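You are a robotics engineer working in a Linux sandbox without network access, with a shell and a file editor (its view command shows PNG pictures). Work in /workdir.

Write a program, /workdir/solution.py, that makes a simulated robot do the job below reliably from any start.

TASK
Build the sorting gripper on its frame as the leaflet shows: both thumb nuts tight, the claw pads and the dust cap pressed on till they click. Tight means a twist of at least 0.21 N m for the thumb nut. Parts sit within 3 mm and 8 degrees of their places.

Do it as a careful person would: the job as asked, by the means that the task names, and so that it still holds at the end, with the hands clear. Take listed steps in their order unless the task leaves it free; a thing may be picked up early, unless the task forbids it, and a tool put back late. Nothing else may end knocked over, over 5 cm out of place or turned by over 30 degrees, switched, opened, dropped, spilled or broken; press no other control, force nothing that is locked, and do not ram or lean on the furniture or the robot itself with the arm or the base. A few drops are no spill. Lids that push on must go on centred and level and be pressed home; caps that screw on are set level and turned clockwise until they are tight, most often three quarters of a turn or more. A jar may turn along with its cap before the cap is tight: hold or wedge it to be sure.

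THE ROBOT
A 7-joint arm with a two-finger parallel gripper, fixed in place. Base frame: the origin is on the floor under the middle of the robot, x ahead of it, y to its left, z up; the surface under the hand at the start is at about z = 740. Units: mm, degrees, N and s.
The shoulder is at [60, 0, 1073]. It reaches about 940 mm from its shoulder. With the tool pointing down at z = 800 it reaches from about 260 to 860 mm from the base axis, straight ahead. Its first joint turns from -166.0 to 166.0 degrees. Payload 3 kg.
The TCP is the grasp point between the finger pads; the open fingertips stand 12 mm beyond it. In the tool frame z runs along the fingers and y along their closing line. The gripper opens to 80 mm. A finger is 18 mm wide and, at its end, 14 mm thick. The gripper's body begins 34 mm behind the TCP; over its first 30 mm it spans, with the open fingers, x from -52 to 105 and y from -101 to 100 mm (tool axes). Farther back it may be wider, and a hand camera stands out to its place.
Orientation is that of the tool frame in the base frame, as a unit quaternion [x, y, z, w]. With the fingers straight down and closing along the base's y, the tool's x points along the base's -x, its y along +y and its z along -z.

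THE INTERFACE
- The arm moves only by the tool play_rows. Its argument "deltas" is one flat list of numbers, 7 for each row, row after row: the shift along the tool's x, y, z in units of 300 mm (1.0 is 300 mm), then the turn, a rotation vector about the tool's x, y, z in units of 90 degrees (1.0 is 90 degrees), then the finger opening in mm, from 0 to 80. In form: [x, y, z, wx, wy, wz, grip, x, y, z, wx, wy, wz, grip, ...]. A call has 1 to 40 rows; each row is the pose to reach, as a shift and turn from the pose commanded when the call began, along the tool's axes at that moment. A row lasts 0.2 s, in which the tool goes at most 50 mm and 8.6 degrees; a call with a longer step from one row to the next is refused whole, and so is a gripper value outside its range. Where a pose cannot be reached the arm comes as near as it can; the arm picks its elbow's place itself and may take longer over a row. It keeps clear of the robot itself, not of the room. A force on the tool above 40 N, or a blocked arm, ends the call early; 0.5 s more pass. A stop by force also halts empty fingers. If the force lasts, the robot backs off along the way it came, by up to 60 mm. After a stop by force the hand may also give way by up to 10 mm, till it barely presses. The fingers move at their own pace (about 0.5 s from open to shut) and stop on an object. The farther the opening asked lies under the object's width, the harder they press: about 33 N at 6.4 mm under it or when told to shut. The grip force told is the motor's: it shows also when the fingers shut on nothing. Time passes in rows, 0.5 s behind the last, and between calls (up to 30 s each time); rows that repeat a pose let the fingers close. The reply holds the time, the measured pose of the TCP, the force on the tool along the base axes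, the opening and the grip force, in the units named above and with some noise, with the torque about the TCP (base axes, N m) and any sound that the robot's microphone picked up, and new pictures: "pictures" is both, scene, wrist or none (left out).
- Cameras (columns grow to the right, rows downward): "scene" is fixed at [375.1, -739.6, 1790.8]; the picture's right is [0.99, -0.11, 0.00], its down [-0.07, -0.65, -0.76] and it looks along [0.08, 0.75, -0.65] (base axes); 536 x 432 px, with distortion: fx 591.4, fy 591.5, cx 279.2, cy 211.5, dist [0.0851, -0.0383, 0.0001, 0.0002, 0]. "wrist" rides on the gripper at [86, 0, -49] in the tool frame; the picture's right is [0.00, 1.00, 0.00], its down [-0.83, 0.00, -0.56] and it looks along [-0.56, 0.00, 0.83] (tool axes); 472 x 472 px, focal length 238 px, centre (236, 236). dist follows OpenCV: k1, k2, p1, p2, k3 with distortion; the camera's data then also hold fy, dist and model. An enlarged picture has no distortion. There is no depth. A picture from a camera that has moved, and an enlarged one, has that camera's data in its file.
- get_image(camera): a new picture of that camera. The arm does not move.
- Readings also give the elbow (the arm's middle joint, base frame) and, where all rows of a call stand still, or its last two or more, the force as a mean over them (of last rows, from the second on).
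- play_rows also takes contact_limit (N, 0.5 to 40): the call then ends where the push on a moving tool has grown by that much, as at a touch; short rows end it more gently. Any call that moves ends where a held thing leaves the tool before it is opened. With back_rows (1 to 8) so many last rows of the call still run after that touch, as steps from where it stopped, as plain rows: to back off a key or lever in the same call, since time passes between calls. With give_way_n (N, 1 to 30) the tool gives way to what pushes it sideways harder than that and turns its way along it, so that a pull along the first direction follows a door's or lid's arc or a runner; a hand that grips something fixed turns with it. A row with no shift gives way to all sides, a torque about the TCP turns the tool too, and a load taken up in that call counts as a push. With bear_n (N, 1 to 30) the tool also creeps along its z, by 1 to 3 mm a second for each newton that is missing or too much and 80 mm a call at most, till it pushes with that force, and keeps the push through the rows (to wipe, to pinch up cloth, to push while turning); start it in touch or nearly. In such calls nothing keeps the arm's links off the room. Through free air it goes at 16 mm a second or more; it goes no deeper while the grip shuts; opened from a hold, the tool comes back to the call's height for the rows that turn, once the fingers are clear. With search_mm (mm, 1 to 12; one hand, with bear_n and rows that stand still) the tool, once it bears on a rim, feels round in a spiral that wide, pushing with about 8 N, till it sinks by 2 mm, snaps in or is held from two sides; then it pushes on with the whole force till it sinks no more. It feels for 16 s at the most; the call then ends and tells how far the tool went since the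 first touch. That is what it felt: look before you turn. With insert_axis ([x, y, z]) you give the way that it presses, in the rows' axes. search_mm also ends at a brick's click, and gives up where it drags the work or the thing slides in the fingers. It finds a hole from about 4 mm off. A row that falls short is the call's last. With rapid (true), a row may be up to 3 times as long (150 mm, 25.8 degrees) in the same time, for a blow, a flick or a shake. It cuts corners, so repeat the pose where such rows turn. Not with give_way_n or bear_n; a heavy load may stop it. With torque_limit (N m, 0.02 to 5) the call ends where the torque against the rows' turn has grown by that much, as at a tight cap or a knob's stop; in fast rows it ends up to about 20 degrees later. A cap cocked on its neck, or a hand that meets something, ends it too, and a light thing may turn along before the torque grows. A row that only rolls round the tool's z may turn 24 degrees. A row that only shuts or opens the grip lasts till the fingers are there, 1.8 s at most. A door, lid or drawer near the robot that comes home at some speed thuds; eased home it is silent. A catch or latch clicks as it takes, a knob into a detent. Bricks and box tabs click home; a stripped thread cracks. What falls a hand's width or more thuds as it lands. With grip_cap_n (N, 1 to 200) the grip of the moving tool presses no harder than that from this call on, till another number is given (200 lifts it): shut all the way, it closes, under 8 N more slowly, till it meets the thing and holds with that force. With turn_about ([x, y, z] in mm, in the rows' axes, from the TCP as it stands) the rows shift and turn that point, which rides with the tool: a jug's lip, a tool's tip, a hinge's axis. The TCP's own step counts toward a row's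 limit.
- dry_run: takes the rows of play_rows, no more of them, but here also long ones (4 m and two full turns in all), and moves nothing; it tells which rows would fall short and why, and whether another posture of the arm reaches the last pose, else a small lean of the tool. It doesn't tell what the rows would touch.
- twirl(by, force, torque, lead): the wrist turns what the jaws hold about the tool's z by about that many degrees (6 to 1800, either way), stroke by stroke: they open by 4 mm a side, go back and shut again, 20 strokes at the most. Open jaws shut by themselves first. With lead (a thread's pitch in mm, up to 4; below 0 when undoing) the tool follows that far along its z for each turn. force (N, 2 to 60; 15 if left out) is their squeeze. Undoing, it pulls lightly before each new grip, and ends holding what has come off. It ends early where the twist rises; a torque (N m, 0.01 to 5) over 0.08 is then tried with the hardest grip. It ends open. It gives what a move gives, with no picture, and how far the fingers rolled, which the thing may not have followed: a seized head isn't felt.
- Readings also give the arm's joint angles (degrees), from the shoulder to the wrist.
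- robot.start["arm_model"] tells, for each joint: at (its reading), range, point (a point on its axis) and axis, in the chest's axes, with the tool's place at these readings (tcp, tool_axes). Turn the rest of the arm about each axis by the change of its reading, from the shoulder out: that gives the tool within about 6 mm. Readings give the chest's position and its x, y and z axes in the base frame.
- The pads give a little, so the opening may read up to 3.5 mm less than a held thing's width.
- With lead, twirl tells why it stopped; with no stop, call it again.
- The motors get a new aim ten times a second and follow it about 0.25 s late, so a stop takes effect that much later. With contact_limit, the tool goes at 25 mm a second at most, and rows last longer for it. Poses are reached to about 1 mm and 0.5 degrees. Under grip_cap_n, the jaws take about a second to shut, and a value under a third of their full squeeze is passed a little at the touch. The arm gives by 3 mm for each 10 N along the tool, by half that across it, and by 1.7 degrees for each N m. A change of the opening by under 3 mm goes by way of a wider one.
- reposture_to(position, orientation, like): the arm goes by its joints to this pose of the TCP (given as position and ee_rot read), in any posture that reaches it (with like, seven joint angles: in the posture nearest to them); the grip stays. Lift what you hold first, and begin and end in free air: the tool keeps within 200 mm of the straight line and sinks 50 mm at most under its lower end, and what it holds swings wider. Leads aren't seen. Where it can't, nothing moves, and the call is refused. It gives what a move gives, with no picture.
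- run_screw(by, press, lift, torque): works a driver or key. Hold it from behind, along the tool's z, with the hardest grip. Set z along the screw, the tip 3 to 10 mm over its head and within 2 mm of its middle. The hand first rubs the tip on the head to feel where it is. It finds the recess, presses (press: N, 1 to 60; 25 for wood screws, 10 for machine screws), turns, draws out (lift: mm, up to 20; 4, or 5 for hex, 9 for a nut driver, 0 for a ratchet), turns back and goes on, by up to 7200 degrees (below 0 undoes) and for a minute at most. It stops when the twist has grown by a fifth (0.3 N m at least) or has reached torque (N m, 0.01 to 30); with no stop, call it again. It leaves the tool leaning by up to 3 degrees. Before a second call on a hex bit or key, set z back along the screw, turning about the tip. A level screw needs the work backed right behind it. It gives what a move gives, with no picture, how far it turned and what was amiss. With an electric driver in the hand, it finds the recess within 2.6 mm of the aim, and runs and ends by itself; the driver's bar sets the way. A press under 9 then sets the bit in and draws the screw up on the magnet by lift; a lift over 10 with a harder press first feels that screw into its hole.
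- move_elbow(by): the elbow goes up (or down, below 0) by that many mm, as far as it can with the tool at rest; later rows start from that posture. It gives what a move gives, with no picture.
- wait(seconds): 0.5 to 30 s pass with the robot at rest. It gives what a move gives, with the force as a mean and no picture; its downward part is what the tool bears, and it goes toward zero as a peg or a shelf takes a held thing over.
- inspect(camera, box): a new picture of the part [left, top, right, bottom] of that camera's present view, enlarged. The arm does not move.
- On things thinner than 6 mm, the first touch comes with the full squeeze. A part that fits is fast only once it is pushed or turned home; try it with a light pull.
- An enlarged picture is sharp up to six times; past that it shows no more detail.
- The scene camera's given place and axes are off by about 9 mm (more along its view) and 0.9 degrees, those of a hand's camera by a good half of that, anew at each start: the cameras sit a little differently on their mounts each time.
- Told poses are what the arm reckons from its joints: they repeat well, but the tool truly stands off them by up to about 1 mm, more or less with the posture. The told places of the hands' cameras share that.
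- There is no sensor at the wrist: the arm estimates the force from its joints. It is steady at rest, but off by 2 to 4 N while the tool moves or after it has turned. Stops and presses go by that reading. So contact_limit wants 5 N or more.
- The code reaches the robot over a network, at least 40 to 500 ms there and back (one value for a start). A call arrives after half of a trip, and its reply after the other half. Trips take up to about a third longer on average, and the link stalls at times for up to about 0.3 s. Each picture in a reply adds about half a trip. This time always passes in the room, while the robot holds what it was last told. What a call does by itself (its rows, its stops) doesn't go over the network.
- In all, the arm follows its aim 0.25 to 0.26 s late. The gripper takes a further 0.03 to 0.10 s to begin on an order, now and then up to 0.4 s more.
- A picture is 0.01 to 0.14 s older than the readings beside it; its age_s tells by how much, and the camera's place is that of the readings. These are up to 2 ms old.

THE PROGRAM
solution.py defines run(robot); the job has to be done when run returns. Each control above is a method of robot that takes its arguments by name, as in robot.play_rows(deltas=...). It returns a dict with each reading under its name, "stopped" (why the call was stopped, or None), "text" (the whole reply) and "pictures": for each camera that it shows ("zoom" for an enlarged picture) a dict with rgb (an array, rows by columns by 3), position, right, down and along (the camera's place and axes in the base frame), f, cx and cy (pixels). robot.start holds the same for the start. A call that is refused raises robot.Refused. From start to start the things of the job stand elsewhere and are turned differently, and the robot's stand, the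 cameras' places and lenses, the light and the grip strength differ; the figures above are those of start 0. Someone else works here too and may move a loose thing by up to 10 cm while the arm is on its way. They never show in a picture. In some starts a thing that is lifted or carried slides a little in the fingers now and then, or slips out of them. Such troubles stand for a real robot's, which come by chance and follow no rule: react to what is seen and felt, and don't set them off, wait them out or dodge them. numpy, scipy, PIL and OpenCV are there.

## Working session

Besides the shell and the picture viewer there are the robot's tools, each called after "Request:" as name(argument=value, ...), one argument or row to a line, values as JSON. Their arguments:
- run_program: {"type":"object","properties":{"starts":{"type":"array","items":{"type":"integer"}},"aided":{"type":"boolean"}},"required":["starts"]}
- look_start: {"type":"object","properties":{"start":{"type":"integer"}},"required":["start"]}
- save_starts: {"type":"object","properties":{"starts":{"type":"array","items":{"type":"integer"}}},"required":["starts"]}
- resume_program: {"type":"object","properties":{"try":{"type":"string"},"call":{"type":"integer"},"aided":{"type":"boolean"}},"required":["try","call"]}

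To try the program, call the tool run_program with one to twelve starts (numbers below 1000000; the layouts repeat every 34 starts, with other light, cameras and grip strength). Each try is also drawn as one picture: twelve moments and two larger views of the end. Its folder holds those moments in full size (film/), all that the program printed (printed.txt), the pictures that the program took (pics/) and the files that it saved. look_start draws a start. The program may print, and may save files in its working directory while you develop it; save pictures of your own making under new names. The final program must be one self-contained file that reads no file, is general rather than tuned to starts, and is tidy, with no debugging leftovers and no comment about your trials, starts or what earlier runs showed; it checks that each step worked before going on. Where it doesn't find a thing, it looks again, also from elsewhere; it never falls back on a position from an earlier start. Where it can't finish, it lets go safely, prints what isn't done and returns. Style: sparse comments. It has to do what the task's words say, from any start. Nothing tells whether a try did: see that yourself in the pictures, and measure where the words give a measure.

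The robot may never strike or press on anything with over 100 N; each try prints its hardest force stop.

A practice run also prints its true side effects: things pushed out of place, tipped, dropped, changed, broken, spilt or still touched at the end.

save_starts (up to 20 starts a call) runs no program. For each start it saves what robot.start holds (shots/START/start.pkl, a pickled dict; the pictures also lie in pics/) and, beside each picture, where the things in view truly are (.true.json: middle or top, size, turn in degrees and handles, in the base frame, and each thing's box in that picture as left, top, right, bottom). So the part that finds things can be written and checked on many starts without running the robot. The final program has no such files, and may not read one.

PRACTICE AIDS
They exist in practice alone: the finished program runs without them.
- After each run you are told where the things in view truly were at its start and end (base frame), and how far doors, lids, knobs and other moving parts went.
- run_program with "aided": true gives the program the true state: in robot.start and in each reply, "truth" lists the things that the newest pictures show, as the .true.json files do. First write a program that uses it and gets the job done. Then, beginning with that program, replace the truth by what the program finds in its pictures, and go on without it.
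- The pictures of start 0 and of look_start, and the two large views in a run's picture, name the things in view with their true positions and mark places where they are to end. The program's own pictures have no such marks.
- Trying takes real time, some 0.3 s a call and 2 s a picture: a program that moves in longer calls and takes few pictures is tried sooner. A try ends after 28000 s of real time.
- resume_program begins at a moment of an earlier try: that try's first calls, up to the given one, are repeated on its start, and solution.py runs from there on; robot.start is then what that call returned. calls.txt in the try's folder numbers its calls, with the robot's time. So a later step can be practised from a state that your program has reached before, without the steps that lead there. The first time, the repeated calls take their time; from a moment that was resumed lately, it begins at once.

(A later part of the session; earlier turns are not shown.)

```bash
cd /workdir && ls && wc -l src/*.py dev/*.py && cat mk.sh && cat src/10_geom.py src/20_kit.py src/25_kinds.py
```

```text
clean.sh
dev
mk.sh
mont.py
pics
runs
shots
solution.py
src
src_v1
start0
   214 src/10_geom.py
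    73 src/20_kit.py
    84 src/25_kinds.py
   153 src/30_fit.py
    82 src/35_search.py
   116 src/37_hunt.py
   189 src/40_arm.py
   275 src/50_bench.py
    76 src/55_find.py
   295 src/60_handle.py
   220 src/70_build.py
    28 dev/base0.py
    28 dev/dbg.py
    23 dev/lib.py
     5 dev/m1.py
    57 dev/m2.py
    29 dev/m3.py
    53 dev/m4.py
    14 dev/m5.py
    25 dev/m6.py
    34 dev/m7.py
    23 dev/m8.py
    11 dev/mkstate.py
     5 dev/st.py
    31 dev/t1.py
     9 dev/t10.py
    17 dev/t11.py
    45 dev/t12.py
    46 dev/t13.py
    11 dev/t14.py
    23 dev/t15.py
     5 dev/t16.py
    11 dev/t17.py
    16 dev/t18.py
    14 dev/t19.py
    39 dev/t2.py
    24 dev/t20.py
    18 dev/t3.py
    26 dev/t3b.py
    37 dev/t4.py
    25 dev/t5.py
    10 dev/t6.py
    18 dev/t7.py
    18 dev/t8.py
    14 dev/t9.py
    11 dev/tools.py
  2580 total
cat src/*.py dev/dbg.py "$@" > solution.py && python3 -c "import solution" && date
from functools import cached_property, lru_cache, partial
from itertools import product

import cv2
import numpy as np
from scipy.spatial.transform import Rotation

UP = np.array([0.0, 0.0, 1.0])


# ---------------------------------------------------------------- poses (4 x 4, mm, degrees)

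def pose(x=0.0, y=0.0, z=0.0, yaw=0.0):
    c, s = np.cos(np.radians(yaw)), np.sin(np.radians(yaw))
    return np.array([[c, -s, 0, x], [s, c, 0, y], [0, 0, 1, z], [0, 0, 0, 1.0]])


def twist(v):
    """Pose from a shift and a rotation vector."""
    T = np.eye(4)
    T[:3, :3] = cv2.Rodrigues(np.radians(np.asarray(v[3:6], float)))[0]
    T[:3, 3] = v[:3]
    return T


def inv(T):
    return np.linalg.inv(T)


def apply(T, points):
    return np.asarray(points, float) @ T[:3, :3].T + T[:3, 3]


def shifted(T, by):
    return pose(*by) @ T


def raised(T, dz):
    return pose(z=dz) @ T


def yaw_of(T):
    return float(np.degrees(np.arctan2(T[1, 0], T[0, 0])))


def tilt_of(T):
    return float(np.degrees(np.arccos(np.clip(T[2, 2], -1, 1))))


def turn_of(T):
    return Rotation.from_matrix(T[:3, :3]).as_rotvec(degrees=True)


def bearing(v):
    return float(np.degrees(np.arctan2(v[1], v[0])))


def wrap(angle, period=360.0):
    return (angle + period / 2) % period - period / 2


def norm(v):
    return np.linalg.norm(v, axis=-1)


def unit(v):
    return v / np.maximum(norm(v), 1e-9)[..., None]


# ---------------------------------------------------------------- solids

def circle(x, y, diameter, n=32):
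    a = np.arange(n) * 2 * np.pi / n
    return np.c_[x + diameter / 2 * np.cos(a), y + diameter / 2 * np.sin(a)]


def box(x0, x1, y0, y1):
    return np.array([[x0, y0], [x1, y0], [x1, y1], [x0, y1]], float)


def cross2(a, b):
    return a[..., 0] * b[..., 1] - a[..., 1] * b[..., 0]


def anticlockwise(polygon):
    polygon = np.asarray(polygon, float)
    return polygon if cross2(polygon, np.roll(polygon, -1, 0)).sum() > 0 else polygon[::-1]


def walk(polygon, step):
    """Evenly spaced points on a closed outline, and its direction at each."""
    side = np.roll(polygon, -1, 0) - polygon
    run = np.r_[0, np.cumsum(norm(side))]
    n = max(12, int(run[-1] / step))
    at = (np.arange(n) + 0.5) * run[-1] / n
    i = np.searchsorted(run, at) - 1
    along = unit(side)[i]
    return polygon[i] + along * (at - run[i])[:, None], along


def inside(polygon, points):
    a, b = polygon, np.roll(polygon, -1, 0)
    x, y = points[:, :1], points[:, 1:2]
    spans = (a[:, 1] > y) != (b[:, 1] > y)
    meet = a[:, 0] + (y - a[:, 1]) * (b[:, 0] - a[:, 0]) / (b[:, 1] - a[:, 1] + 1e-12)
    return (spans & (x < meet)).sum(1) % 2 == 1


def at_height(xy, z):
    return np.c_[xy, np.broadcast_to(z, len(xy))]


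def slab(x0, x1, y0, y1, z, step):
    x, y = (np.linspace(a, b, int(abs(b - a) / step) + 2) for a, b in ((x0, x1), (y0, y1)))
    return at_height(np.stack(np.meshgrid(x, y), -1).reshape(-1, 2), z)


class Prism:
    """An upright extrusion. `marks` names the edges worth matching: top, far half of the top, bottom, sides."""

    def __init__(self, outline, z0, z1, holes=(), marks='tbs'):
        self.outline = anticlockwise(outline)
        self.z0, self.z1, self.holes, self.marks = z0, z1, holes, marks

    @cached_property
    def surface(self):
        (x0, y0), (x1, y1) = self.outline.min(0), self.outline.max(0)
        grid = slab(x0, x1, y0, y1, 0, 2.5)[:, :2]
        rim = walk(self.outline, 2.5)[0]
        return np.vstack([*[at_height(grid[inside(self.outline, grid)], z) for z in (self.z0, self.z1)],
                          *[at_height(rim, z) for z in np.linspace(self.z0, self.z1, 6)]])

    def edges(self, eye, step):
        found = []
        xy, along = walk(self.outline, step)
        facing = cross2(eye[:2] - xy, along) > 0
        for mark, z, open_to_eye in (('t', self.z1, eye[2] > self.z1), ('b', self.z0, eye[2] < self.z0)):
            if mark in self.marks:
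                keep = facing | open_to_eye
                found.append((at_height(xy[keep], z), at_height(along[keep], 0)))
                for hole in self.holes if open_to_eye else ():
                    rim, way = walk(hole, step)
                    found.append((at_height(rim, z), at_height(way, 0)))
        if 'f' in self.marks:
            found.append((at_height(xy[~facing], self.z1), at_height(along[~facing], 0)))
            for rim, way in (walk(hole, step) for hole in self.holes):
                near = cross2(eye[:2] - rim, way) > 0
                found.append((at_height(rim[near], self.z1), at_height(way[near], 0)))
        if 's' in self.marks:
            side = np.roll(self.outline, -1, 0) - self.outline
            front = cross2(eye[:2] - self.outline, side) > 0
            n = max(1, int((self.z1 - self.z0) / step))
            heights = self.z0 + (np.arange(n) + 0.5) * (self.z1 - self.z0) / n
            for corner in self.outline[front != np.roll(front, 1)]:
                found.append((at_height(np.tile(corner, (n, 1)), heights), np.tile(UP, (n, 1))))
        return found

    def hides(self, points, eye):
        ray = eye - points
        dz = np.where(np.abs(ray[:, 2]) < 1e-6, 1e-6, ray[:, 2])
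        ta, tb = (self.z0 + 0.05 - points[:, 2]) / dz, (self.z1 - 0.05 - points[:, 2]) / dz
        t0 = np.maximum(np.minimum(ta, tb), 0.4 / norm(ray))
        t1 = np.minimum(np.maximum(ta, tb), 1.0)
        p = points[:, :2] + ray[:, :2] * t0[:, None]
        q = points[:, :2] + ray[:, :2] * t1[:, None]
        near = ((t1 > t0) & (np.minimum(p, q) < self.outline.max(0)).all(1)
                & (np.maximum(p, q) > self.outline.min(0)).all(1))
        hidden = np.zeros(len(points), bool)
        if near.any():
            p, q = p[near, None], q[near, None]
            a, b = self.outline, np.roll(self.outline, -1, 0)
            cut = ((cross2(b - a, p - a) * cross2(b - a, q - a) < 0)
                   & (cross2(q - p, a - p) * cross2(q - p, b - p) < 0))
            hidden[near] = cut.any(1) | inside(a, p[:, 0])
        return hidden


class Relief:
    """The height of whatever stands at each place, widened by a margin."""
    CELL, HALF = 4.0, 350

    def __init__(self, solids, floor, margin):
        points = np.vstack([apply(T, prism.surface) for shape, T in solids for prism in shape])
        heights = np.full((2 * self.HALF,) * 2, floor, np.float32)
        np.maximum.at(heights, self.cells(points), points[:, 2].astype(np.float32))
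        n = 2 * round(margin / self.CELL) + 1
        self.heights = cv2.dilate(heights, cv2.getStructuringElement(cv2.MORPH_ELLIPSE, (n, n)))

    def cells(self, points):
        at = np.clip((points[..., :2] / self.CELL + self.HALF).astype(int), 0, 2 * self.HALF - 1)
        return at[..., 0], at[..., 1]

    def __call__(self, points):
        return self.heights[self.cells(points)]


def hidden_by(shape, T, points, eye):
    back = inv(T)
    points, eye = apply(back, points), apply(back, eye)
    return np.any([prism.hides(points, eye) for prism in shape], 0)


def visible_edges(shape, T, view, step, others=()):
    """Edge points and directions of a shape, in its own axes, that a view should show."""
    eye = apply(inv(T), view.eye)
    found = [e for prism in shape for e in prism.edges(eye, step)]
    points, along = np.vstack([e[0] for e in found]), np.vstack([e[1] for e in found])
    keep = view.shows(apply(T, points))
    points, along = points[keep], along[keep]
    keep = np.ones(len(points), bool)
    for other, place in [(shape, T), *others, *view.blockers]:
        keep &= ~hidden_by(other, place, apply(T, points), view.eye)
    return points[keep], along[keep]


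# ---------------------------------------------------------------- the kit
# Frame axes: origin on the table midway between the posts, y towards the air cylinder.

def arc(x, y, radius, first, last, n):
    a = np.radians(np.linspace(first, last, n))
    return np.c_[x + radius * np.cos(a), y + radius * np.sin(a)]


def slot(a, b, width):
    way = bearing(np.subtract(b, a))
    return np.vstack([arc(*b, width / 2, way - 90, way + 90, 9), arc(*a, width / 2, way + 90, way + 270, 9)])


def pin(x, y, diameter, z0, z1, chamfer=1.2):
    return [Prism(circle(x, y, diameter), z0, z1 - 1.6 * chamfer, marks='s'),
            Prism(circle(x, y, diameter - 2 * chamfer), z1 - 1.6 * chamfer, z1, marks='t')]


SIDES = (-1, 1)
DECK = [(60, -18), (85, 28), (85, 52), (36, 124), (-36, 124), (-85, 52), (-85, 28), (-60, -18)]
POST_TOP = 78.6


def frame_shape():
    shape = [Prism(box(-95, 95, -178, 195), 0, 6.2), Prism(DECK, 19, 25.4, marks='t'),
             Prism(box(-25.9, 25.9, 72.1, 99.8), 25.4, 28.5, marks='t'), *pin(0, 85, 10, 28.5, 41.7, 1),
             Prism(box(-8, 8, 100, 112), 28, 38, marks=''), Prism(box(-23, 23, 112, 182), 19, 61, marks=''),
             Prism(box(-30, 30, 124, 184), 6, 25.4, marks=''),
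             Prism(circle(0, 0, 20.8, 6)[:, ::-1] + [0, 162], 61, 65.5), *pin(0, 162, 10, 65.5, 76.6)]
    for s in SIDES:
        shape += [Prism(box(23 * s, 57 * s, -168, -118), 6.2, 28.4, marks='ts'),
                  Prism(box(29.2 * s, 33.7 * s, 60.5, 103.7), 25.4, 33.2),
                  Prism(circle(40 * s, 0, 9.9), 25.4, 62, marks='s'),
                  Prism(circle(40 * s, 0, 9), 62, 76, marks=''),
                  Prism(circle(40 * s, 0, 6), 76, POST_TOP, marks='t'),
                  *pin(28.75 * s, -159, 5.9, 28.4, 37, 1), *pin(51.25 * s, -159, 5.9, 28.4, 37, 1)]
    return shape


def claw_shape(side):
    flip = np.array([side, 1])
    outline = np.vstack([arc(0, 0, 19, 86, 251.5, 12),
                         [(15.9, -59.7), (-7.1, -97.7), (-7.1, -165.3), (0, -172), (7.1, -165.3), (7.1, -105.3)],
                         arc(30, -59.9, 12, -43, 26.6, 5), arc(0, 0, 19, -30.2, 22.4, 4),
                         arc(30, 40, 10.9, -36.9, 143.1, 11)])
    holes = [circle(0, 0, 18.6), circle(30 * side, -59.9, 7.3), circle(19 * side, -40, 7.3)]
    return [Prism(outline * flip, 0, 14, holes), *pin(30 * side, 40, 8, 14, 30), *pin(0, -128, 6, 14, 19, 0.75)]


FRAME = frame_shape()
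BUSH = [Prism(circle(0, 0, 32, 48), 0, 3), Prism(circle(0, 0, 18, 48), 3, 17.6, [circle(0, 0, 10.8)])]
SPACER = [Prism(circle(0, 0, 23, 48), 0, 17.2, [circle(0, 0, 10.8)])]
YOKE = [Prism(box(-27.9, 27.9, -11.95, 11.95), 0, 13.7, [circle(0, 0, 11.2)]),
        *pin(-18, 0, 8, 13.7, 30), *pin(18, 0, 8, 13.7, 30)]
LINK = [Prism(slot((-34.4, 0), (34.4, 0), 18), 0.3, 9.7, [circle(34.4 * s, 0, 9.3) for s in SIDES])]
COVER = [Prism(DECK, 0, 5.6, [circle(40 * s, 0, 11.4) for s in SIDES]
               + [slot((22 * s, y + 14), (46 * s, y), 6) for s in SIDES for y in (32, 48, 64)], marks='t'),
         Prism(box(-8, 8, 27, 80), 5.6, 28, marks='')]
LOBES = circle(0, 0, 2, 72) * np.tile([15.75, 15.05, 14.43, 14.05, 14.43, 15.05], 12)[:, None]
NUT = [Prism(0.98 * LOBES, 5.5, 15.8, [circle(0, 0, 9.3)], marks='f'), Prism(LOBES, 5.5, 14.8, marks='bs'),
       Prism(circle(0, 0, 22.8), 0.6, 5.5, [circle(0, 0, 9.3)], marks='b')]
PAD = [Prism(box(-14.65, 14.65, -17.9, 17.9), 11.3, 18.55, [circle(0, 0, 7)], marks='ts'),
       *[Prism(box(7.65 * s, 14.65 * s, -17.9, 17.9), 0.2, 11.3, marks='bs') for s in SIDES]]
CAP = [Prism(circle(0, 0, 18.95, 48), 0.2, 14.8, [circle(0, 0, 11)], marks='bs'),
       Prism(circle(0, 0, 17.8, 48), 14.8, 16.8, marks='f')]

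# The leaflet is a leaning board; its axes start at the middle of its lower edge, y to the back.
LEAFLET = [Prism(box(-210, 210, 0, 298), -3, 0, marks='t')]
LEAFLET_LEAN = twist([0, 0, 8, 60, 0, 0])
LEAFLET_BULK = [Prism(box(-213, 213, -8, 303), -110, 1)]


class Grip:
    """Where the fingers hold a part, in its axes. The fingertips go to `tip`, or at need `spare` higher."""

    def __init__(self, x, y, tip, width, headings, spare=4.0):
        self.x, self.y, self.tip, self.width, self.headings, self.spare = x, y, tip, width, headings, spare


class Pinch:
    """A line along which the fingers can close on a part that lies on its side or upside down."""

    def __init__(self, point, width, headings, roll=0.0):
        self.point, self.width, self.headings, self.roll = point, width, headings, roll


class Kind:
    """`period` is the turn after which the part looks the same again; 0 for a round one.

    `tilts` are the turns about its x and y at which it may lie after a fall."""

    def __init__(self, name, shape, count, colour, anchor, period, tilts, grips, pinches):
        self.name, self.shape, self.count, self.colour = name, shape, count, colour
        self.anchor, self.period, self.grips, self.pinches = np.array(anchor, float), period, grips, pinches
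        self.tilts = [twist([0, 0, 0, 0, b, 0]) @ twist([0, 0, 0, a, 0, 0]) for a, b in tilts]
        self.skin = np.vstack([at_height(walk(p.outline, 4)[0], z) for p in shape for z in (p.z0, p.z1)])
        self.bulk = np.vstack([p.surface[::7 + len(p.surface) // 150] for p in shape])
        self.middle = (self.skin.min(0) + self.skin.max(0)) / 2
        self.radius = float(norm((self.skin - self.middle)[:, :2]).max())
        self.step = self.radius / 80 + 0.6
        self.yaws = np.arange(0, period or 1, np.clip(200 / self.radius, 2.5, 10))
        self.face = np.vstack([at_height(xy + 2.0 * way[:, ::-1] * [-1, 1], shape[0].z1)
                               for xy, way in [walk(shape[0].outline, 4)]])


ANY_WAY = tuple(range(0, 360, 10))
FLATS = tuple(range(15, 360, 30))
OVER_X = [(a, 0) for a in np.linspace(0, 180, 9)]
OVER_Y = [(0, b) for b in np.linspace(22.5, 157.5, 7)]
REVERSIBLE = ('link', 'spacer')
KINDS = {kind.name: kind for kind in [
    Kind('bush', BUSH, 2, 'brass', (0, 0, 3), 0, OVER_X,
         [Grip(0, 0, 8, 18, ANY_WAY)], [Pinch((0, 0, 1.5), 32, ANY_WAY)]),
    *[Kind(name, claw_shape(s), 1, 'orange', (12 * s, -25, 14), 360, product(range(-24, 25, 8), range(-44, 45, 22)),
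           [Grip(14.1 * s, -30.6, 4.5, 24, (90 + 28.6 * s, 270 + 28.6 * s)), Grip(0, -116, 4.5, 14, (90, 270))],
           [Pinch((x * s, y, 7), 14, (0, ), roll) for x, y in ((14, -30), (30, -60)) for roll in (90, -90)])
      for name, s in (('left claw', -1), ('right claw', 1))],
    Kind('yoke', YOKE, 1, 'grey', (0, 0, 13.7), 180, product((0, 30, 60, 90, 119, 150), (0, -18, 18, -40, 40, 90)),
         [Grip(0, 0, 7, 56, (90, 270)), Grip(0, 0, 5, 24, (0, 180)), *[Grip(18 * s, 0, 17, 8, FLATS) for s in SIDES]],
         [Pinch((0, 0, 7), 56, (90, 270)), Pinch((0, 0, 7), 24, (0, 180))]),
    Kind('link', LINK, 2, 'blue', (0, 0, 10), 180, product((-45, 0, 45, 90), (0, 10, 20, 32, 45)),
         [Grip(x, 0, 2.5, 18, (0, 180), 2) for x in (0, -18, 18, -31, 31)],
         [Pinch((x, 0, 5), 10, (0, 180), 90) for x in (0, -22, 22)]),
    Kind('spacer', SPACER, 2, 'black', (0, 0, 12), 0, OVER_X[:5],
         [Grip(0, 0, 4, 23, ANY_WAY)], [Pinch((0, 0, 8.6), 23, ANY_WAY), Pinch((0, 0, 8.6), 17.5, (0, 180), 90)]),
    Kind('cover', COVER, 1, 'grey', (0, 53, 5), 360, product(range(-30, 31, 10), repeat=2),
         [*[Grip(0, y, 9, 16, (90, 270), 8) for y in (50, 39, 68)], Grip(0, 53.5, 9, 54.5, (0, 180), 8)], []),
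    Kind('nut', NUT, 2, 'brass', (9, 0, 15.8), 30, OVER_X,
         [Grip(0, 0, 3, 31, FLATS)], [Pinch((0, 0, 10.5), 31, ANY_WAY)]),
    Kind('pad', PAD, 2, 'black', (0, 0, 14), 180, OVER_X + OVER_Y,
         [Grip(0, 0, 5, 29, (90, 270)), Grip(0, 0, 5, 36, (0, 180))],
         [Pinch((0, 0, 10), 29, (90, 270)), Pinch((0, 0, 13), 36, (0, 180))]),
    Kind('cap', CAP, 1, 'red', (0, 0, 12), 0, OVER_X,
         [Grip(0, 0, 4, 19, ANY_WAY)], [Pinch((0, 0, 8), 19, ANY_WAY), Pinch((0, 0, 8.5), 17, (0, 180), 90)]),
]}


class Step:
    """A part's seat on the frame, and the height from which pins and posts are in its way."""

    def __init__(self, name, kind, seat, entry):
        self.name, self.kind, self.seat, self.drop = name, KINDS[kind], seat, entry - seat[2, 3]


PAIR = (('left', -1), ('right', 1))
STEPS = [
    *[Step(f'{side} bush', 'bush', pose(40 * s, 0, 25.4), POST_TOP) for side, s in PAIR],
    *[Step(f'{side} claw', f'{side} claw', pose(40 * s, 0, 28.5), POST_TOP) for side, s in PAIR],
    Step('yoke', 'yoke', pose(0, 85, 28.6), 42),
    *[Step(f'{side} link', 'link', pose(44 * s, 62.5, 42.4, -40.87 * s), 58.6) for side, s in PAIR],
    *[Step(f'{side} spacer', 'spacer', pose(40 * s, 0, 43.3), POST_TOP) for side, s in PAIR],
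    Step('cover', 'cover', pose(0, 0, 60.6), POST_TOP),
    *[Step(f'{side} nut', 'nut', pose(40 * s, 0, 66.3), POST_TOP) for side, s in PAIR],
    Step('cap', 'cap', pose(0, 162, 65.7), 76.6),
    *[Step(f'{side} pad', 'pad', pose(40 * s, -128, 30.5), 47.5) for side, s in PAIR],
]
```

```bash
cd /workdir && cat src/40_arm.py src/50_bench.py
```

```text
# ---------------------------------------------------------------- the hand and the arm

TABLE = 740.0
TIP = 12.0
SHOULDER = np.array([60.0, 0.0, 1073.0])
DOWN = np.diag([-1.0, 1.0, -1.0, 1.0])
CAMERA = np.array([[0, -0.82682, -0.56246, 86], [1, 0, 0, 0], [0, -0.56246, 0.82682, -49], [0, 0, 0, 1]])


def tool_at(x, y, z, heading, lean=0.0, roll=0.0):
    """Fingers down, the camera looking towards `heading`; `lean` tips the fingers away from that."""
    return pose(x, y, z, heading) @ DOWN @ twist([0, 0, 0, roll, 0, 0]) @ twist([0, 0, 0, 0, lean, 0])


def heading_of(T):
    q = Rotation.from_matrix((T @ DOWN)[:3, :3]).as_quat()
    return float(np.degrees(2 * np.arctan2(q[2], q[3])))


def outward(point):
    return bearing(point[:2] - SHOULDER[:2])


def distance_out(point):
    return float(norm(point[:2] - SHOULDER[:2]))


def wrist_turn(T):
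    """The hand's heading against the arm's, unwrapped over the last joint's range."""
    return wrap(heading_of(T) - outward(T[:3, 3]) - 45) + 45


def posture(T):
    """Shoulder-to-wrist distance, the last joint's turn and the wrist's height over the table, with the elbow up."""
    z = T[:3, 2]
    axis = T[:3, 3] - 207 * z - SHOULDER
    forearm = unit(axis * [1, 1, 0])
    for _ in range(3):
        offset = unit(forearm - (forearm @ z) * z)
        wrist = axis - 88 * offset
        d = norm(wrist)
        bend = np.arccos(np.clip((d * d + 392.8 ** 2 - 326.6 ** 2) / (2 * d * 392.8), -1, 1))
        pitch = max(np.arcsin(wrist[2] / d) - bend - 0.212, -1.0, np.arcsin(max(z[2], -1)) + 0.15)
        forearm = unit(wrist * [1, 1, 0]) * np.cos(pitch) + UP * np.sin(pitch)
    turn = np.degrees(np.arctan2(np.cross(offset, T[:3, 0]) @ z, -offset @ T[:3, 0]))
    return d, wrap(turn - 45) + 45, SHOULDER[2] + wrist[2] - TABLE


def in_reach(T, spare=0.0):
    stretch, turn, height = posture(T)
    return 204 + spare < stretch < 717.5 - spare and -113 + spare < turn < 203 - spare and height > 100


def hand_shape(opening):
    shape = [Prism(box(-24, 24, -103, 103), -105, -34)]
    for s in SIDES:
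        inner = opening / 2
        shape += [Prism(box(-9.5, 9.5, s * (inner - 0.3), s * (inner + 15)), -7, TIP + 0.5),
                  Prism(box(-11, 11, s * (inner + 8), s * (inner + 27)), -34, -7)]
    return shape


BODY_SKIN = np.vstack([slab(-21, 21, -101, 101, -34, 7), slab(-52, -30, -17, 17, -44, 9),
                       slab(70, 106, -20, 20, -46, 9), slab(70, 108, -20, 20, -80, 20),
                       *[at_height(walk(box(-32, 32, -104, 104), 20)[0], z) for z in (-65, -105)],
                       *[at_height(circle(0, 0, d, 24), z) for d, z in ((180, -135), (150, -200), (150, -270))]])


def hand_skin(opening):
    fingers = [slab(-9, 9, s * opening / 2, s * (opening / 2 + np.interp(z, (-23, TIP), (26.5, 14))), z, 5)
               for s in SIDES for z in (TIP, 8, 3, -3, -10, -17, -25)]
    return np.vstack([BODY_SKIN, *fingers])


def clearance(points, solids, enough=20.0):
    """Least distance from the points to the solids, capped at `enough`."""
    least = enough
    for shape, T in solids:
        local = apply(inv(T), points)
        for prism in shape:
            low, high = np.r_[prism.outline.min(0), prism.z0], np.r_[prism.outline.max(0), prism.z1]
            near = local[((local > low - least) & (local < high + least)).all(1)]
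            if len(near):
                side = np.roll(prism.outline, -1, 0) - prism.outline
                rel = near[:, None, :2] - prism.outline
                t = np.clip((rel * side).sum(-1) / np.maximum((side * side).sum(-1), 1e-9), 0, 1)
                flat = norm(rel - t[..., None] * side).min(1) * ~inside(prism.outline, near)
                upright = np.maximum(0, np.maximum(prism.z0 - near[:, 2], near[:, 2] - prism.z1))
                least = min(least, float(np.hypot(flat, upright).min()))
    return least


def between(A, B, spacing=25.0, bend=np.zeros(3)):
    """Poses from A to B, turning the hand the way that its last joint can; `bend` draws the middle aside."""
    turns = np.array([wrist_turn(A), wrist_turn(B)])
    leans = np.array([turn_of(inv(tool_at(0, 0, 0, heading_of(T))) @ T) for T in (A, B)])
    length = norm(B[:3, 3] - A[:3, 3]) + 3 * norm(bend)
    t = np.linspace(0, 1, int(max(length / spacing, np.ptp(turns) / 6, norm(leans[1] - leans[0]) / 4)) + 2)
    shares = np.c_[1 - t, t]
    path = np.tile(np.eye(4), (len(t), 1, 1))
    path[:, :3, 3] = shares @ [A[:3, 3], B[:3, 3]] + np.outer(4 * t * (1 - t), bend)
    x, y, _ = (path[:, :3, 3] - SHOULDER).T
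    headings = Rotation.from_rotvec(np.outer(np.arctan2(y, x) + np.radians(shares @ turns), UP))
    path[:, :3, :3] = headings.as_matrix() @ DOWN[:3, :3] @ Rotation.from_rotvec(np.radians(shares @ leans)).as_matrix()
    return path


class Setback(Exception):
    """A step did not work out; it may be tried again."""


class Arm:
    def __init__(self, robot):
        self.robot = robot
        self.heard = ''
        self.read(robot.start)
        self.opening = min(self.width, 80.0)

    def read(self, reply):
        self.reply = reply
        self.T = pose(*reply['position'])
        self.T[:3, :3] = Rotation.from_quat(reply['ee_rot']).as_matrix()
        self.width = float(reply['grip_width'])
        self.torque = float(reply['moment'][2])
        self.stopped = reply['stopped']
        self.heard += str(reply.get('heard') or '')
        debug_reply(reply)

    @property
    def height(self):
        return self.T[2, 3]

    def play(self, poses, openings=None, **options):
        steps = [inv(self.T) @ T for T in poses]
        openings = openings or [self.opening] * len(poses)
        rows = [np.r_[step[:3, 3] / 300, turn_of(step) / 90, opening] for step, opening in zip(steps, openings)]
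        self.opening = openings[-1]
        try:
            self.read(self.robot.play_rows(deltas=np.ravel(rows).tolist(), **options))
        except self.robot.Refused as why:
            raise Setback(f'a move was refused ({why})')
        return not self.stopped

    def follow(self, path, speed=220.0, **options):
        """Through the poses, easing in and out. False if something stopped the move."""
        path = [self.T, *path]
        legs = [inv(a) @ b for a, b in zip(path, path[1:])]
        legs = [np.r_[leg[:3, 3], turn_of(leg)] for leg in legs]
        ends = np.cumsum([0] + [max(norm(leg[:3]) / (0.2 * speed), norm(leg[3:]) / 7.8, 1e-6) for leg in legs])
        pace = np.ones(int(np.ceil(ends[-1])))
        if speed > 60:
            pace = np.r_[0.4, pace, 0.4]
        poses = []
        for at in np.cumsum(pace) * ends[-1] / pace.sum():
            i = min(np.searchsorted(ends, at), len(legs)) - 1
            poses.append(path[i] @ twist(legs[i] * (at - ends[i]) / (ends[i + 1] - ends[i])))
        while poses:
            n = 1
            while n < min(40, len(poses)) and norm(turn_of(inv(self.T) @ poses[n])) < 160:
                n += 1
            if not self.play(poses[:n], **options):
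                return False
            poses = poses[n:]
        return True

    def move(self, T, speed=220.0, **options):
        return self.follow(between(self.T, T)[1:], speed, **options)

    def lower(self, T, limit, speed=25.0):
        """Down to T or to a touch. Returns the height that is left."""
        self.move(T, speed, contact_limit=limit)
        for _ in range(3):
            before = self.height
            if not self.stopped or 'left the tool' in self.stopped or before - T[2, 3] < 2:
                break
            self.move(raised(self.T, T[2, 3] - before), speed, contact_limit=limit)
            if before - self.height < 1:
                break
        return self.height - T[2, 3]

    def bear(self, newtons, poses=None, **options):
        self.play(poses or [self.T] * 5, bear_n=newtons, insert_axis=(-self.T[2, :3]).tolist(), **options)

    def set_opening(self, opening):
        self.play([self.T] * 2, [float(np.clip(opening, 0, 80))] * 2)

    def rest(self):
        self.read(self.robot.wait(seconds=0.5))

# ---------------------------------------------------------------- what is known of the bench

ON_TABLE = (8, 8, 0, 0, 0, 10)
TABLE_EDGE = -220.0


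class Part:
    def __init__(self, kind, T, score=1.0):
        self.kind, self.T, self.score = kind, T, score
        self.width = None

    @property
    def stands_on_table(self):
        return abs(self.middle[2] - TABLE - self.kind.middle[2]) < 2 and tilt_of(self.T) < 130 / self.kind.radius

    @property
    def middle(self):
        return apply(self.T, self.kind.middle)

    @property
    def solid(self):
        return self.kind.shape, self.T

    @property
    def skin(self):
        return apply(self.T, self.kind.skin)

    def overlaps(self, other):
        if norm(self.middle - other.middle) > self.kind.radius + other.kind.radius:
            return False
        return any(inside(a.kind.shape[0].outline, apply(inv(a.T) @ b.T, b.kind.face)).mean() > 0.12
                   for a, b in ((self, other), (other, self)))


def colour_share(kind, T, view):
    face = apply(T, kind.face)
    face = face[view.shows(face)]
    if len(face) < 0.6 * len(kind.face):
        return 0.0
    px = np.rint(view.project(face)).astype(int)
    return float(view.mask(kind.colour)[px[:, 1], px[:, 0]].mean())


def detect(view, kinds, allowed):
    """The parts of these kinds that lie on the table within the allowed pixels."""
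    found = []
    for kind in kinds:
        mask = view.mask(kind.colour) & allowed
        if kind.colour == 'grey':
            n = int(np.clip(0.8 * kind.radius * view.f / (view.eye[2] - TABLE), 9, 151))
            mask &= cv2.blur(view.edge_maps().max(0), (n, n)) > 0.2
        for rough, T in search(kind.shape, view, TABLE, mask, kind.anchor, kind.yaws, keep=kind.count + 3):
            if rough > 0.3:
                T, score = fit(kind.shape, T, [view], ON_TABLE, (5, 2.5), kind.radius / 25 + 0.8)
                if score > 0.45 and colour_share(kind, T, view) > 0.5:
                    found.append(Part(kind, T, score))
    return found


def likeliest(parts, used):
    """Of overlapping finds the best one, and no more of a kind than the kit has left."""
    kept = []
    for part in sorted(parts, key=lambda p: -p.score - 0.002 * p.kind.radius):
        known = sum(p.kind is part.kind for p in [*used, *kept])
        if known < part.kind.count and not any(part.overlaps(p) for p in kept):
            kept.append(part)
    return kept


class Bench:
    """The frame, the leaflet and the parts, as the cameras found them, and the ways between them."""

    def __init__(self, robot):
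        self.robot, self.arm = robot, Arm(robot)
        self.mount = np.eye(4)
        self.frame = self.leaflet = self.white = None
        self.loose, self.fitted = [], {}
        self.held = None

    def solids(self, but=None):
        fixed = [(FRAME, self.frame), (LEAFLET_BULK, self.leaflet)]
        return fixed + [p.solid for p in [*self.loose, *self.fitted.values()] if p is not but]

    def carried(self):
        return [(self.held.kind.shape, self.arm.T @ self.held.T)] if self.held else []

    # ---- moving

    def route(self, goal):
        """A way that clears everything. A held part stays low and, where it can, over bare table."""
        start, held = self.arm.T, self.held
        hand = hand_skin(max(self.arm.width, self.arm.opening))[::2]
        load = apply(held.T, held.kind.bulk) if held else np.zeros((1, 3))
        margin = 10 + 0.08 * held.kind.radius if held else 16
        relief = Relief(self.solids(), TABLE, margin)
        chord = (goal - start)[:3, 3] * [1, 1, 0]
        ways = []
        for along, aside in product((0, -0.2, 0.2, -0.4, 0.4), (0, *np.outer(SIDES, (25, 50, 85, 130, 190, 270)).flat)):
            path = between(start, goal, 12, along * chord + aside * unit(np.cross(UP, chord)))
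            points = np.vstack([load, hand]) @ path[:, :3, :3].transpose(0, 2, 1) + path[:, None, :3, 3]
            below = relief(points)
            needed = path[:, 2, 3] + (np.maximum(below, TABLE + 24) + margin - points[..., 2]).max(1)
            kept = [0, -1] if held else slice(None)
            needed[kept] = np.maximum(needed[kept], path[kept, 2, 3])
            steps = np.r_[0, norm(np.diff(points[..., :2], axis=0)).mean(1)]
            run = np.cumsum(steps)
            path[:, 2, 3] = (needed - (1.5 if held else 0.5) * np.abs(run - run[:, None])).max(1)
            risk = (np.sqrt((below[:, :len(load)] > TABLE + 1).mean(1))
                    + 2 * (apply(inv(self.frame), path[:, :3, 3])[:, 1] < TABLE_EDGE + 55))
            ways.append((steps @ (1 + 5 * risk * bool(held)) + np.abs(np.diff(path[:, 2, 3])).sum() / 2, path))
        ways.sort(key=lambda way: way[0])
        for spare, (_, path) in product((-2, -10), ways):
            if all(in_reach(T, spare) for T in path[1:]):
                return [*path, goal]
        raise Setback('no clear way for the hand')

    def travel(self, goal, speed=220.0):
        if not self.arm.follow(self.route(goal), speed):
            raise Setback(f'stopped on the way ({self.arm.stopped})')
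        self.arm.rest()

    def over_frame(self, x, y, z, heading):
        """A tool pose in the frame's axes, drawn in to where the arm reaches."""
        T = self.frame @ tool_at(x, y, z, heading)
        for _ in range(60):
            if in_reach(T, 8):
                break
            T[:2, 3] += unit(T[:2, 3] - SHOULDER[:2]) * 10 * np.sign(500 - distance_out(T[:3, 3]))
        return T

    # ---- looking

    def wrist_view(self, picture):
        axes = np.c_[picture['right'], picture['down'], picture['along']]
        self.arm.T[:3, :3] = Rotation.from_matrix(axes @ CAMERA[:3, :3].T).as_matrix()
        hand = hand_shape(self.arm.width), self.arm.T.copy()
        view = View({**picture, 'position': apply(self.arm.T, CAMERA[:3, 3])}, self.mount, [hand])
        view.white = self.white
        return view

    def wide(self):
        return self.wrist_view(self.robot.get_image(camera='wrist')['pictures']['wrist'])

    def enlarged(self, middle, half):
        size = len(self.robot.start['pictures']['wrist']['rgb'])
        half = int(np.clip(half, size / 12, size / 2))
        x, y = np.clip(np.rint(middle), half, size - half).astype(int).tolist()
        return self.robot.inspect(camera='wrist', box=[x - half, y - half, x + half, y + half])['pictures']['zoom']

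    def close_up(self, points, margin=8):
        """An enlarged wrist picture that just holds these points."""
        lens = self.robot.start['pictures']['wrist']
        local = apply(inv(self.arm.T @ CAMERA @ self.mount), points)
        px = local[:, :2] / np.maximum(local[:, 2:], 5) * lens['f'] + [lens['cx'], lens['cy']]
        px = np.clip(px, 0, len(lens['rgb']))
        half = np.ptp(px, axis=0).max() / 2 + margin
        if half > 0.42 * len(lens['rgb']):
            return self.wide()
        return self.wrist_view(self.enlarged((px.min(0) + px.max(0)) / 2, half))

    def mosaic(self):
        """The wrist picture at twice the resolution, pieced together from enlargements."""
        picture = self.robot.get_image(camera='wrist')['pictures']['wrist']
        size = len(picture['rgb'])
        whole = {**picture, **{key: 2 * picture[key] for key in ('f', 'cx', 'cy')}}
        whole['rgb'] = cv2.resize(np.ascontiguousarray(picture['rgb']), None, fx=2, fy=2, interpolation=cv2.INTER_CUBIC)
        for middle in ((0.25, 0.7), (0.75, 0.7), (0.25, 0.25), (0.75, 0.25)):
            piece = self.enlarged(np.multiply(middle, size), size / 4 + 2)
            k = whole['f'] / piece['f']
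            place = np.array([[k, 0, whole['cx'] - 0.5 - k * (piece['cx'] - 0.5)],
                              [0, k, whole['cy'] - 0.5 - k * (piece['cy'] - 0.5)]])
            cv2.warpAffine(np.ascontiguousarray(piece['rgb']), place, (2 * size, 2 * size), whole['rgb'],
                           cv2.INTER_LINEAR, cv2.BORDER_TRANSPARENT)
        return self.wrist_view(whole)

    def look_round(self, spot, radius, height):
        """Pictures of a spot's surroundings from up to three sides."""
        x, y, z = apply(inv(self.frame), spot)
        ahead = outward(spot) - yaw_of(self.frame)
        turns = (-70, 20, 110)[::1 if wrist_turn(self.arm.T) < 20 else -1]
        self.arm.opening, views = 80.0, []
        for turn in turns:
            places = (self.over_frame(x, y - back, z + height + up, ahead + turn)
                      for back in range(0, 300, 25) for up in (0, 40))
            place = next((T for T in places if clearance(apply(T, hand_skin(80)), self.solids()) >= 20), None)
            if place is not None:
                self.travel(place)
                views.append(self.close_up(at_height(circle(*spot[:2], 2 * radius), spot[2])))
        return views

    def table_pixels(self, view, centre=None, radius=0.0):
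        """The pixels that show bare table or loose parts, optionally only around a spot."""
        px = np.stack(np.meshgrid(*map(np.arange, view.size)), -1)
        spots = view.on_level(px, TABLE + 10)
        local = apply(inv(self.frame), spots)
        allowed = (np.abs(local[..., 0]) < 720) & (local[..., 1] > -290) & (local[..., 1] < 520)
        allowed &= norm(spots - view.eye) < 2.3 * (view.eye[2] - TABLE)
        if centre is not None:
            allowed &= norm((spots - centre)[..., :2]) < radius
        return allowed & ~silhouettes(view, [(FRAME, self.frame), (LEAFLET, self.leaflet), *view.blockers])

    def find_frame_in(self, picture):
        view = View(undistorted(picture))
        view.white = table_white([view])
        slate = cv2.erode(view.mask('slate').astype(np.uint8), np.ones((7, 7))) > 0
        fits = [fit(FRAME, T, [view], (20, 20, 15, 0, 0, 5), (12, 6), 5)
                for _, T in search(FRAME, view, TABLE, slate, (0, -70, 6), range(0, 360, 3), keep=2)]
        T, score = max(fits, key=lambda f: f[1], default=(None, 0))
        if score < 0.5:
            return False
        self.frame = raised(T, TABLE - T[2, 3])
        behind = apply(inv(T), view.on_level(np.stack(np.meshgrid(*map(np.arange, view.size)), -1), T[2, 3]))
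        behind = (np.abs(behind[..., 0]) < 300) & (np.abs(behind[..., 1] - 300) < 130)
        fits = [fit(LEAFLET, L, [view], (10, 10, 3, 0.3, 3, 3), (12, 6), 5) for _, L in
                search(LEAFLET, view, T[2, 3], behind, (0, 0, 0), yaw_of(T) + np.arange(-36, 36, 1.5), LEAFLET_LEAN, keep=2)]
        L, score = max(fits, key=lambda f: f[1], default=(None, 0))
        if score > 0.6:
            self.leaflet = self.frame @ inv(T) @ L
        return score > 0.6

    def find_frame(self):
        if self.find_frame_in(self.robot.start['pictures']['scene']):
            return
        for way in outward(self.arm.T[:3, 3]) * 0.3 + np.array([0, 45, 90, -45, -90]):
            self.arm.move(tool_at(*apply(pose(*SHOULDER[:2], TABLE + 400, way), (400, 0, 0)), way))
            if any(self.find_frame_in(self.robot.get_image(camera=c)['pictures'][c]) for c in ('scene', 'wrist')):
                return
        raise Setback('the frame and the leaflet were not found')

    def calibrate(self):
        """Views of the frame from three sides give both its place and how the wrist camera sits."""
        leaflet = inv(self.frame) @ self.leaflet
        self.travel(self.over_frame(0, -70, 260, 90))
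        views = [self.wide()]
        near = silhouettes(views[0], [([Prism(circle(0, -70, 160), 5, 6)], self.frame)])
        found = search(FRAME, views[0], TABLE, near, (0, -70, 6), yaw_of(self.frame) + np.arange(-4.5, 5, 1.5))
        T, score = max((fit(FRAME, T, views, (15, 15, 15, 1, 1, 3), (12, 6, 3), 4) for _, T in found), key=lambda f: f[1])
        self.frame = pose(*T[:2, 3], TABLE, yaw_of(T))
        self.leaflet = self.frame @ leaflet
        self.mount = inv(views[0].told) @ self.frame @ inv(T) @ views[0].T
        views[0].remount(self.mount)
        ahead = outward(self.frame[:3, 3]) - yaw_of(self.frame)
        for heading, height in ((ahead + 100, 170), (ahead + 10, 135), (ahead - 80, 170)):
            self.travel(self.over_frame(0, 0, height, heading))
            views += [self.wide(), self.close_up(apply(self.frame, at_height(box(-50, 50, -18, 105), 30)))]
        self.frame, self.mount = fit_with_mount(FRAME, self.frame, self.mount, views, (14, 10, 6, 3, 1.5))
        self.leaflet = self.frame @ leaflet
        T, score = fit(LEAFLET, self.leaflet, views[:1], (15, 15, 0, 0, 0, 3), (30, 15, 6), 6, about=inv(LEAFLET_LEAN))
        debug('leaflet', score, T[:3, 3] - self.leaflet[:3, 3], yaw_of(T) - yaw_of(self.leaflet))
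        debug_keep('leaflet', views[0], self.leaflet, T)
        if score > 0.6:
            self.leaflet = T
        score = fit(FRAME, self.frame, views, (0.01,) * 6, (1.5,), 4)[1]
        debug('calibrated', score, self.frame[:3, 3], yaw_of(self.frame), self.mount[:3, 3], turn_of(self.mount))
        if score < 0.55:
            self.mount = np.eye(4)
            raise Setback('the wrist camera could not be calibrated on the frame')

    def survey_from(self, x, y, z, heading, but=None):
        self.arm.opening = 80.0
        self.travel(self.over_frame(x, y, z, heading))
        view = self.mosaic()
        allowed = self.table_pixels(view)
        if self.white is None:
            bare = self.table_pixels(view, apply(self.frame, (x, 0, 0)), 170)
            view.white = self.white = np.log(np.median(view.rgb[bare], 0) + 6).astype(np.float32)
        debug_keep('survey', view, self.frame, self.leaflet)
        for part in self.loose:
            if view.shows(part.middle) and allowed[tuple(view.project(part.middle).astype(int)[::-1])]:
                part.score = min(part.score, 0.5)
        used = list(self.fitted.values())
        kinds = [kind for kind in KINDS.values() if sum(p.kind is kind for p in used) < kind.count and kind is not but]
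        self.loose = likeliest(self.loose + detect(view, kinds, allowed), used)
        debug('survey', [(p.kind.name, round(p.score, 2)) for p in self.loose if p.score < 0.6], len(self.loose))
```

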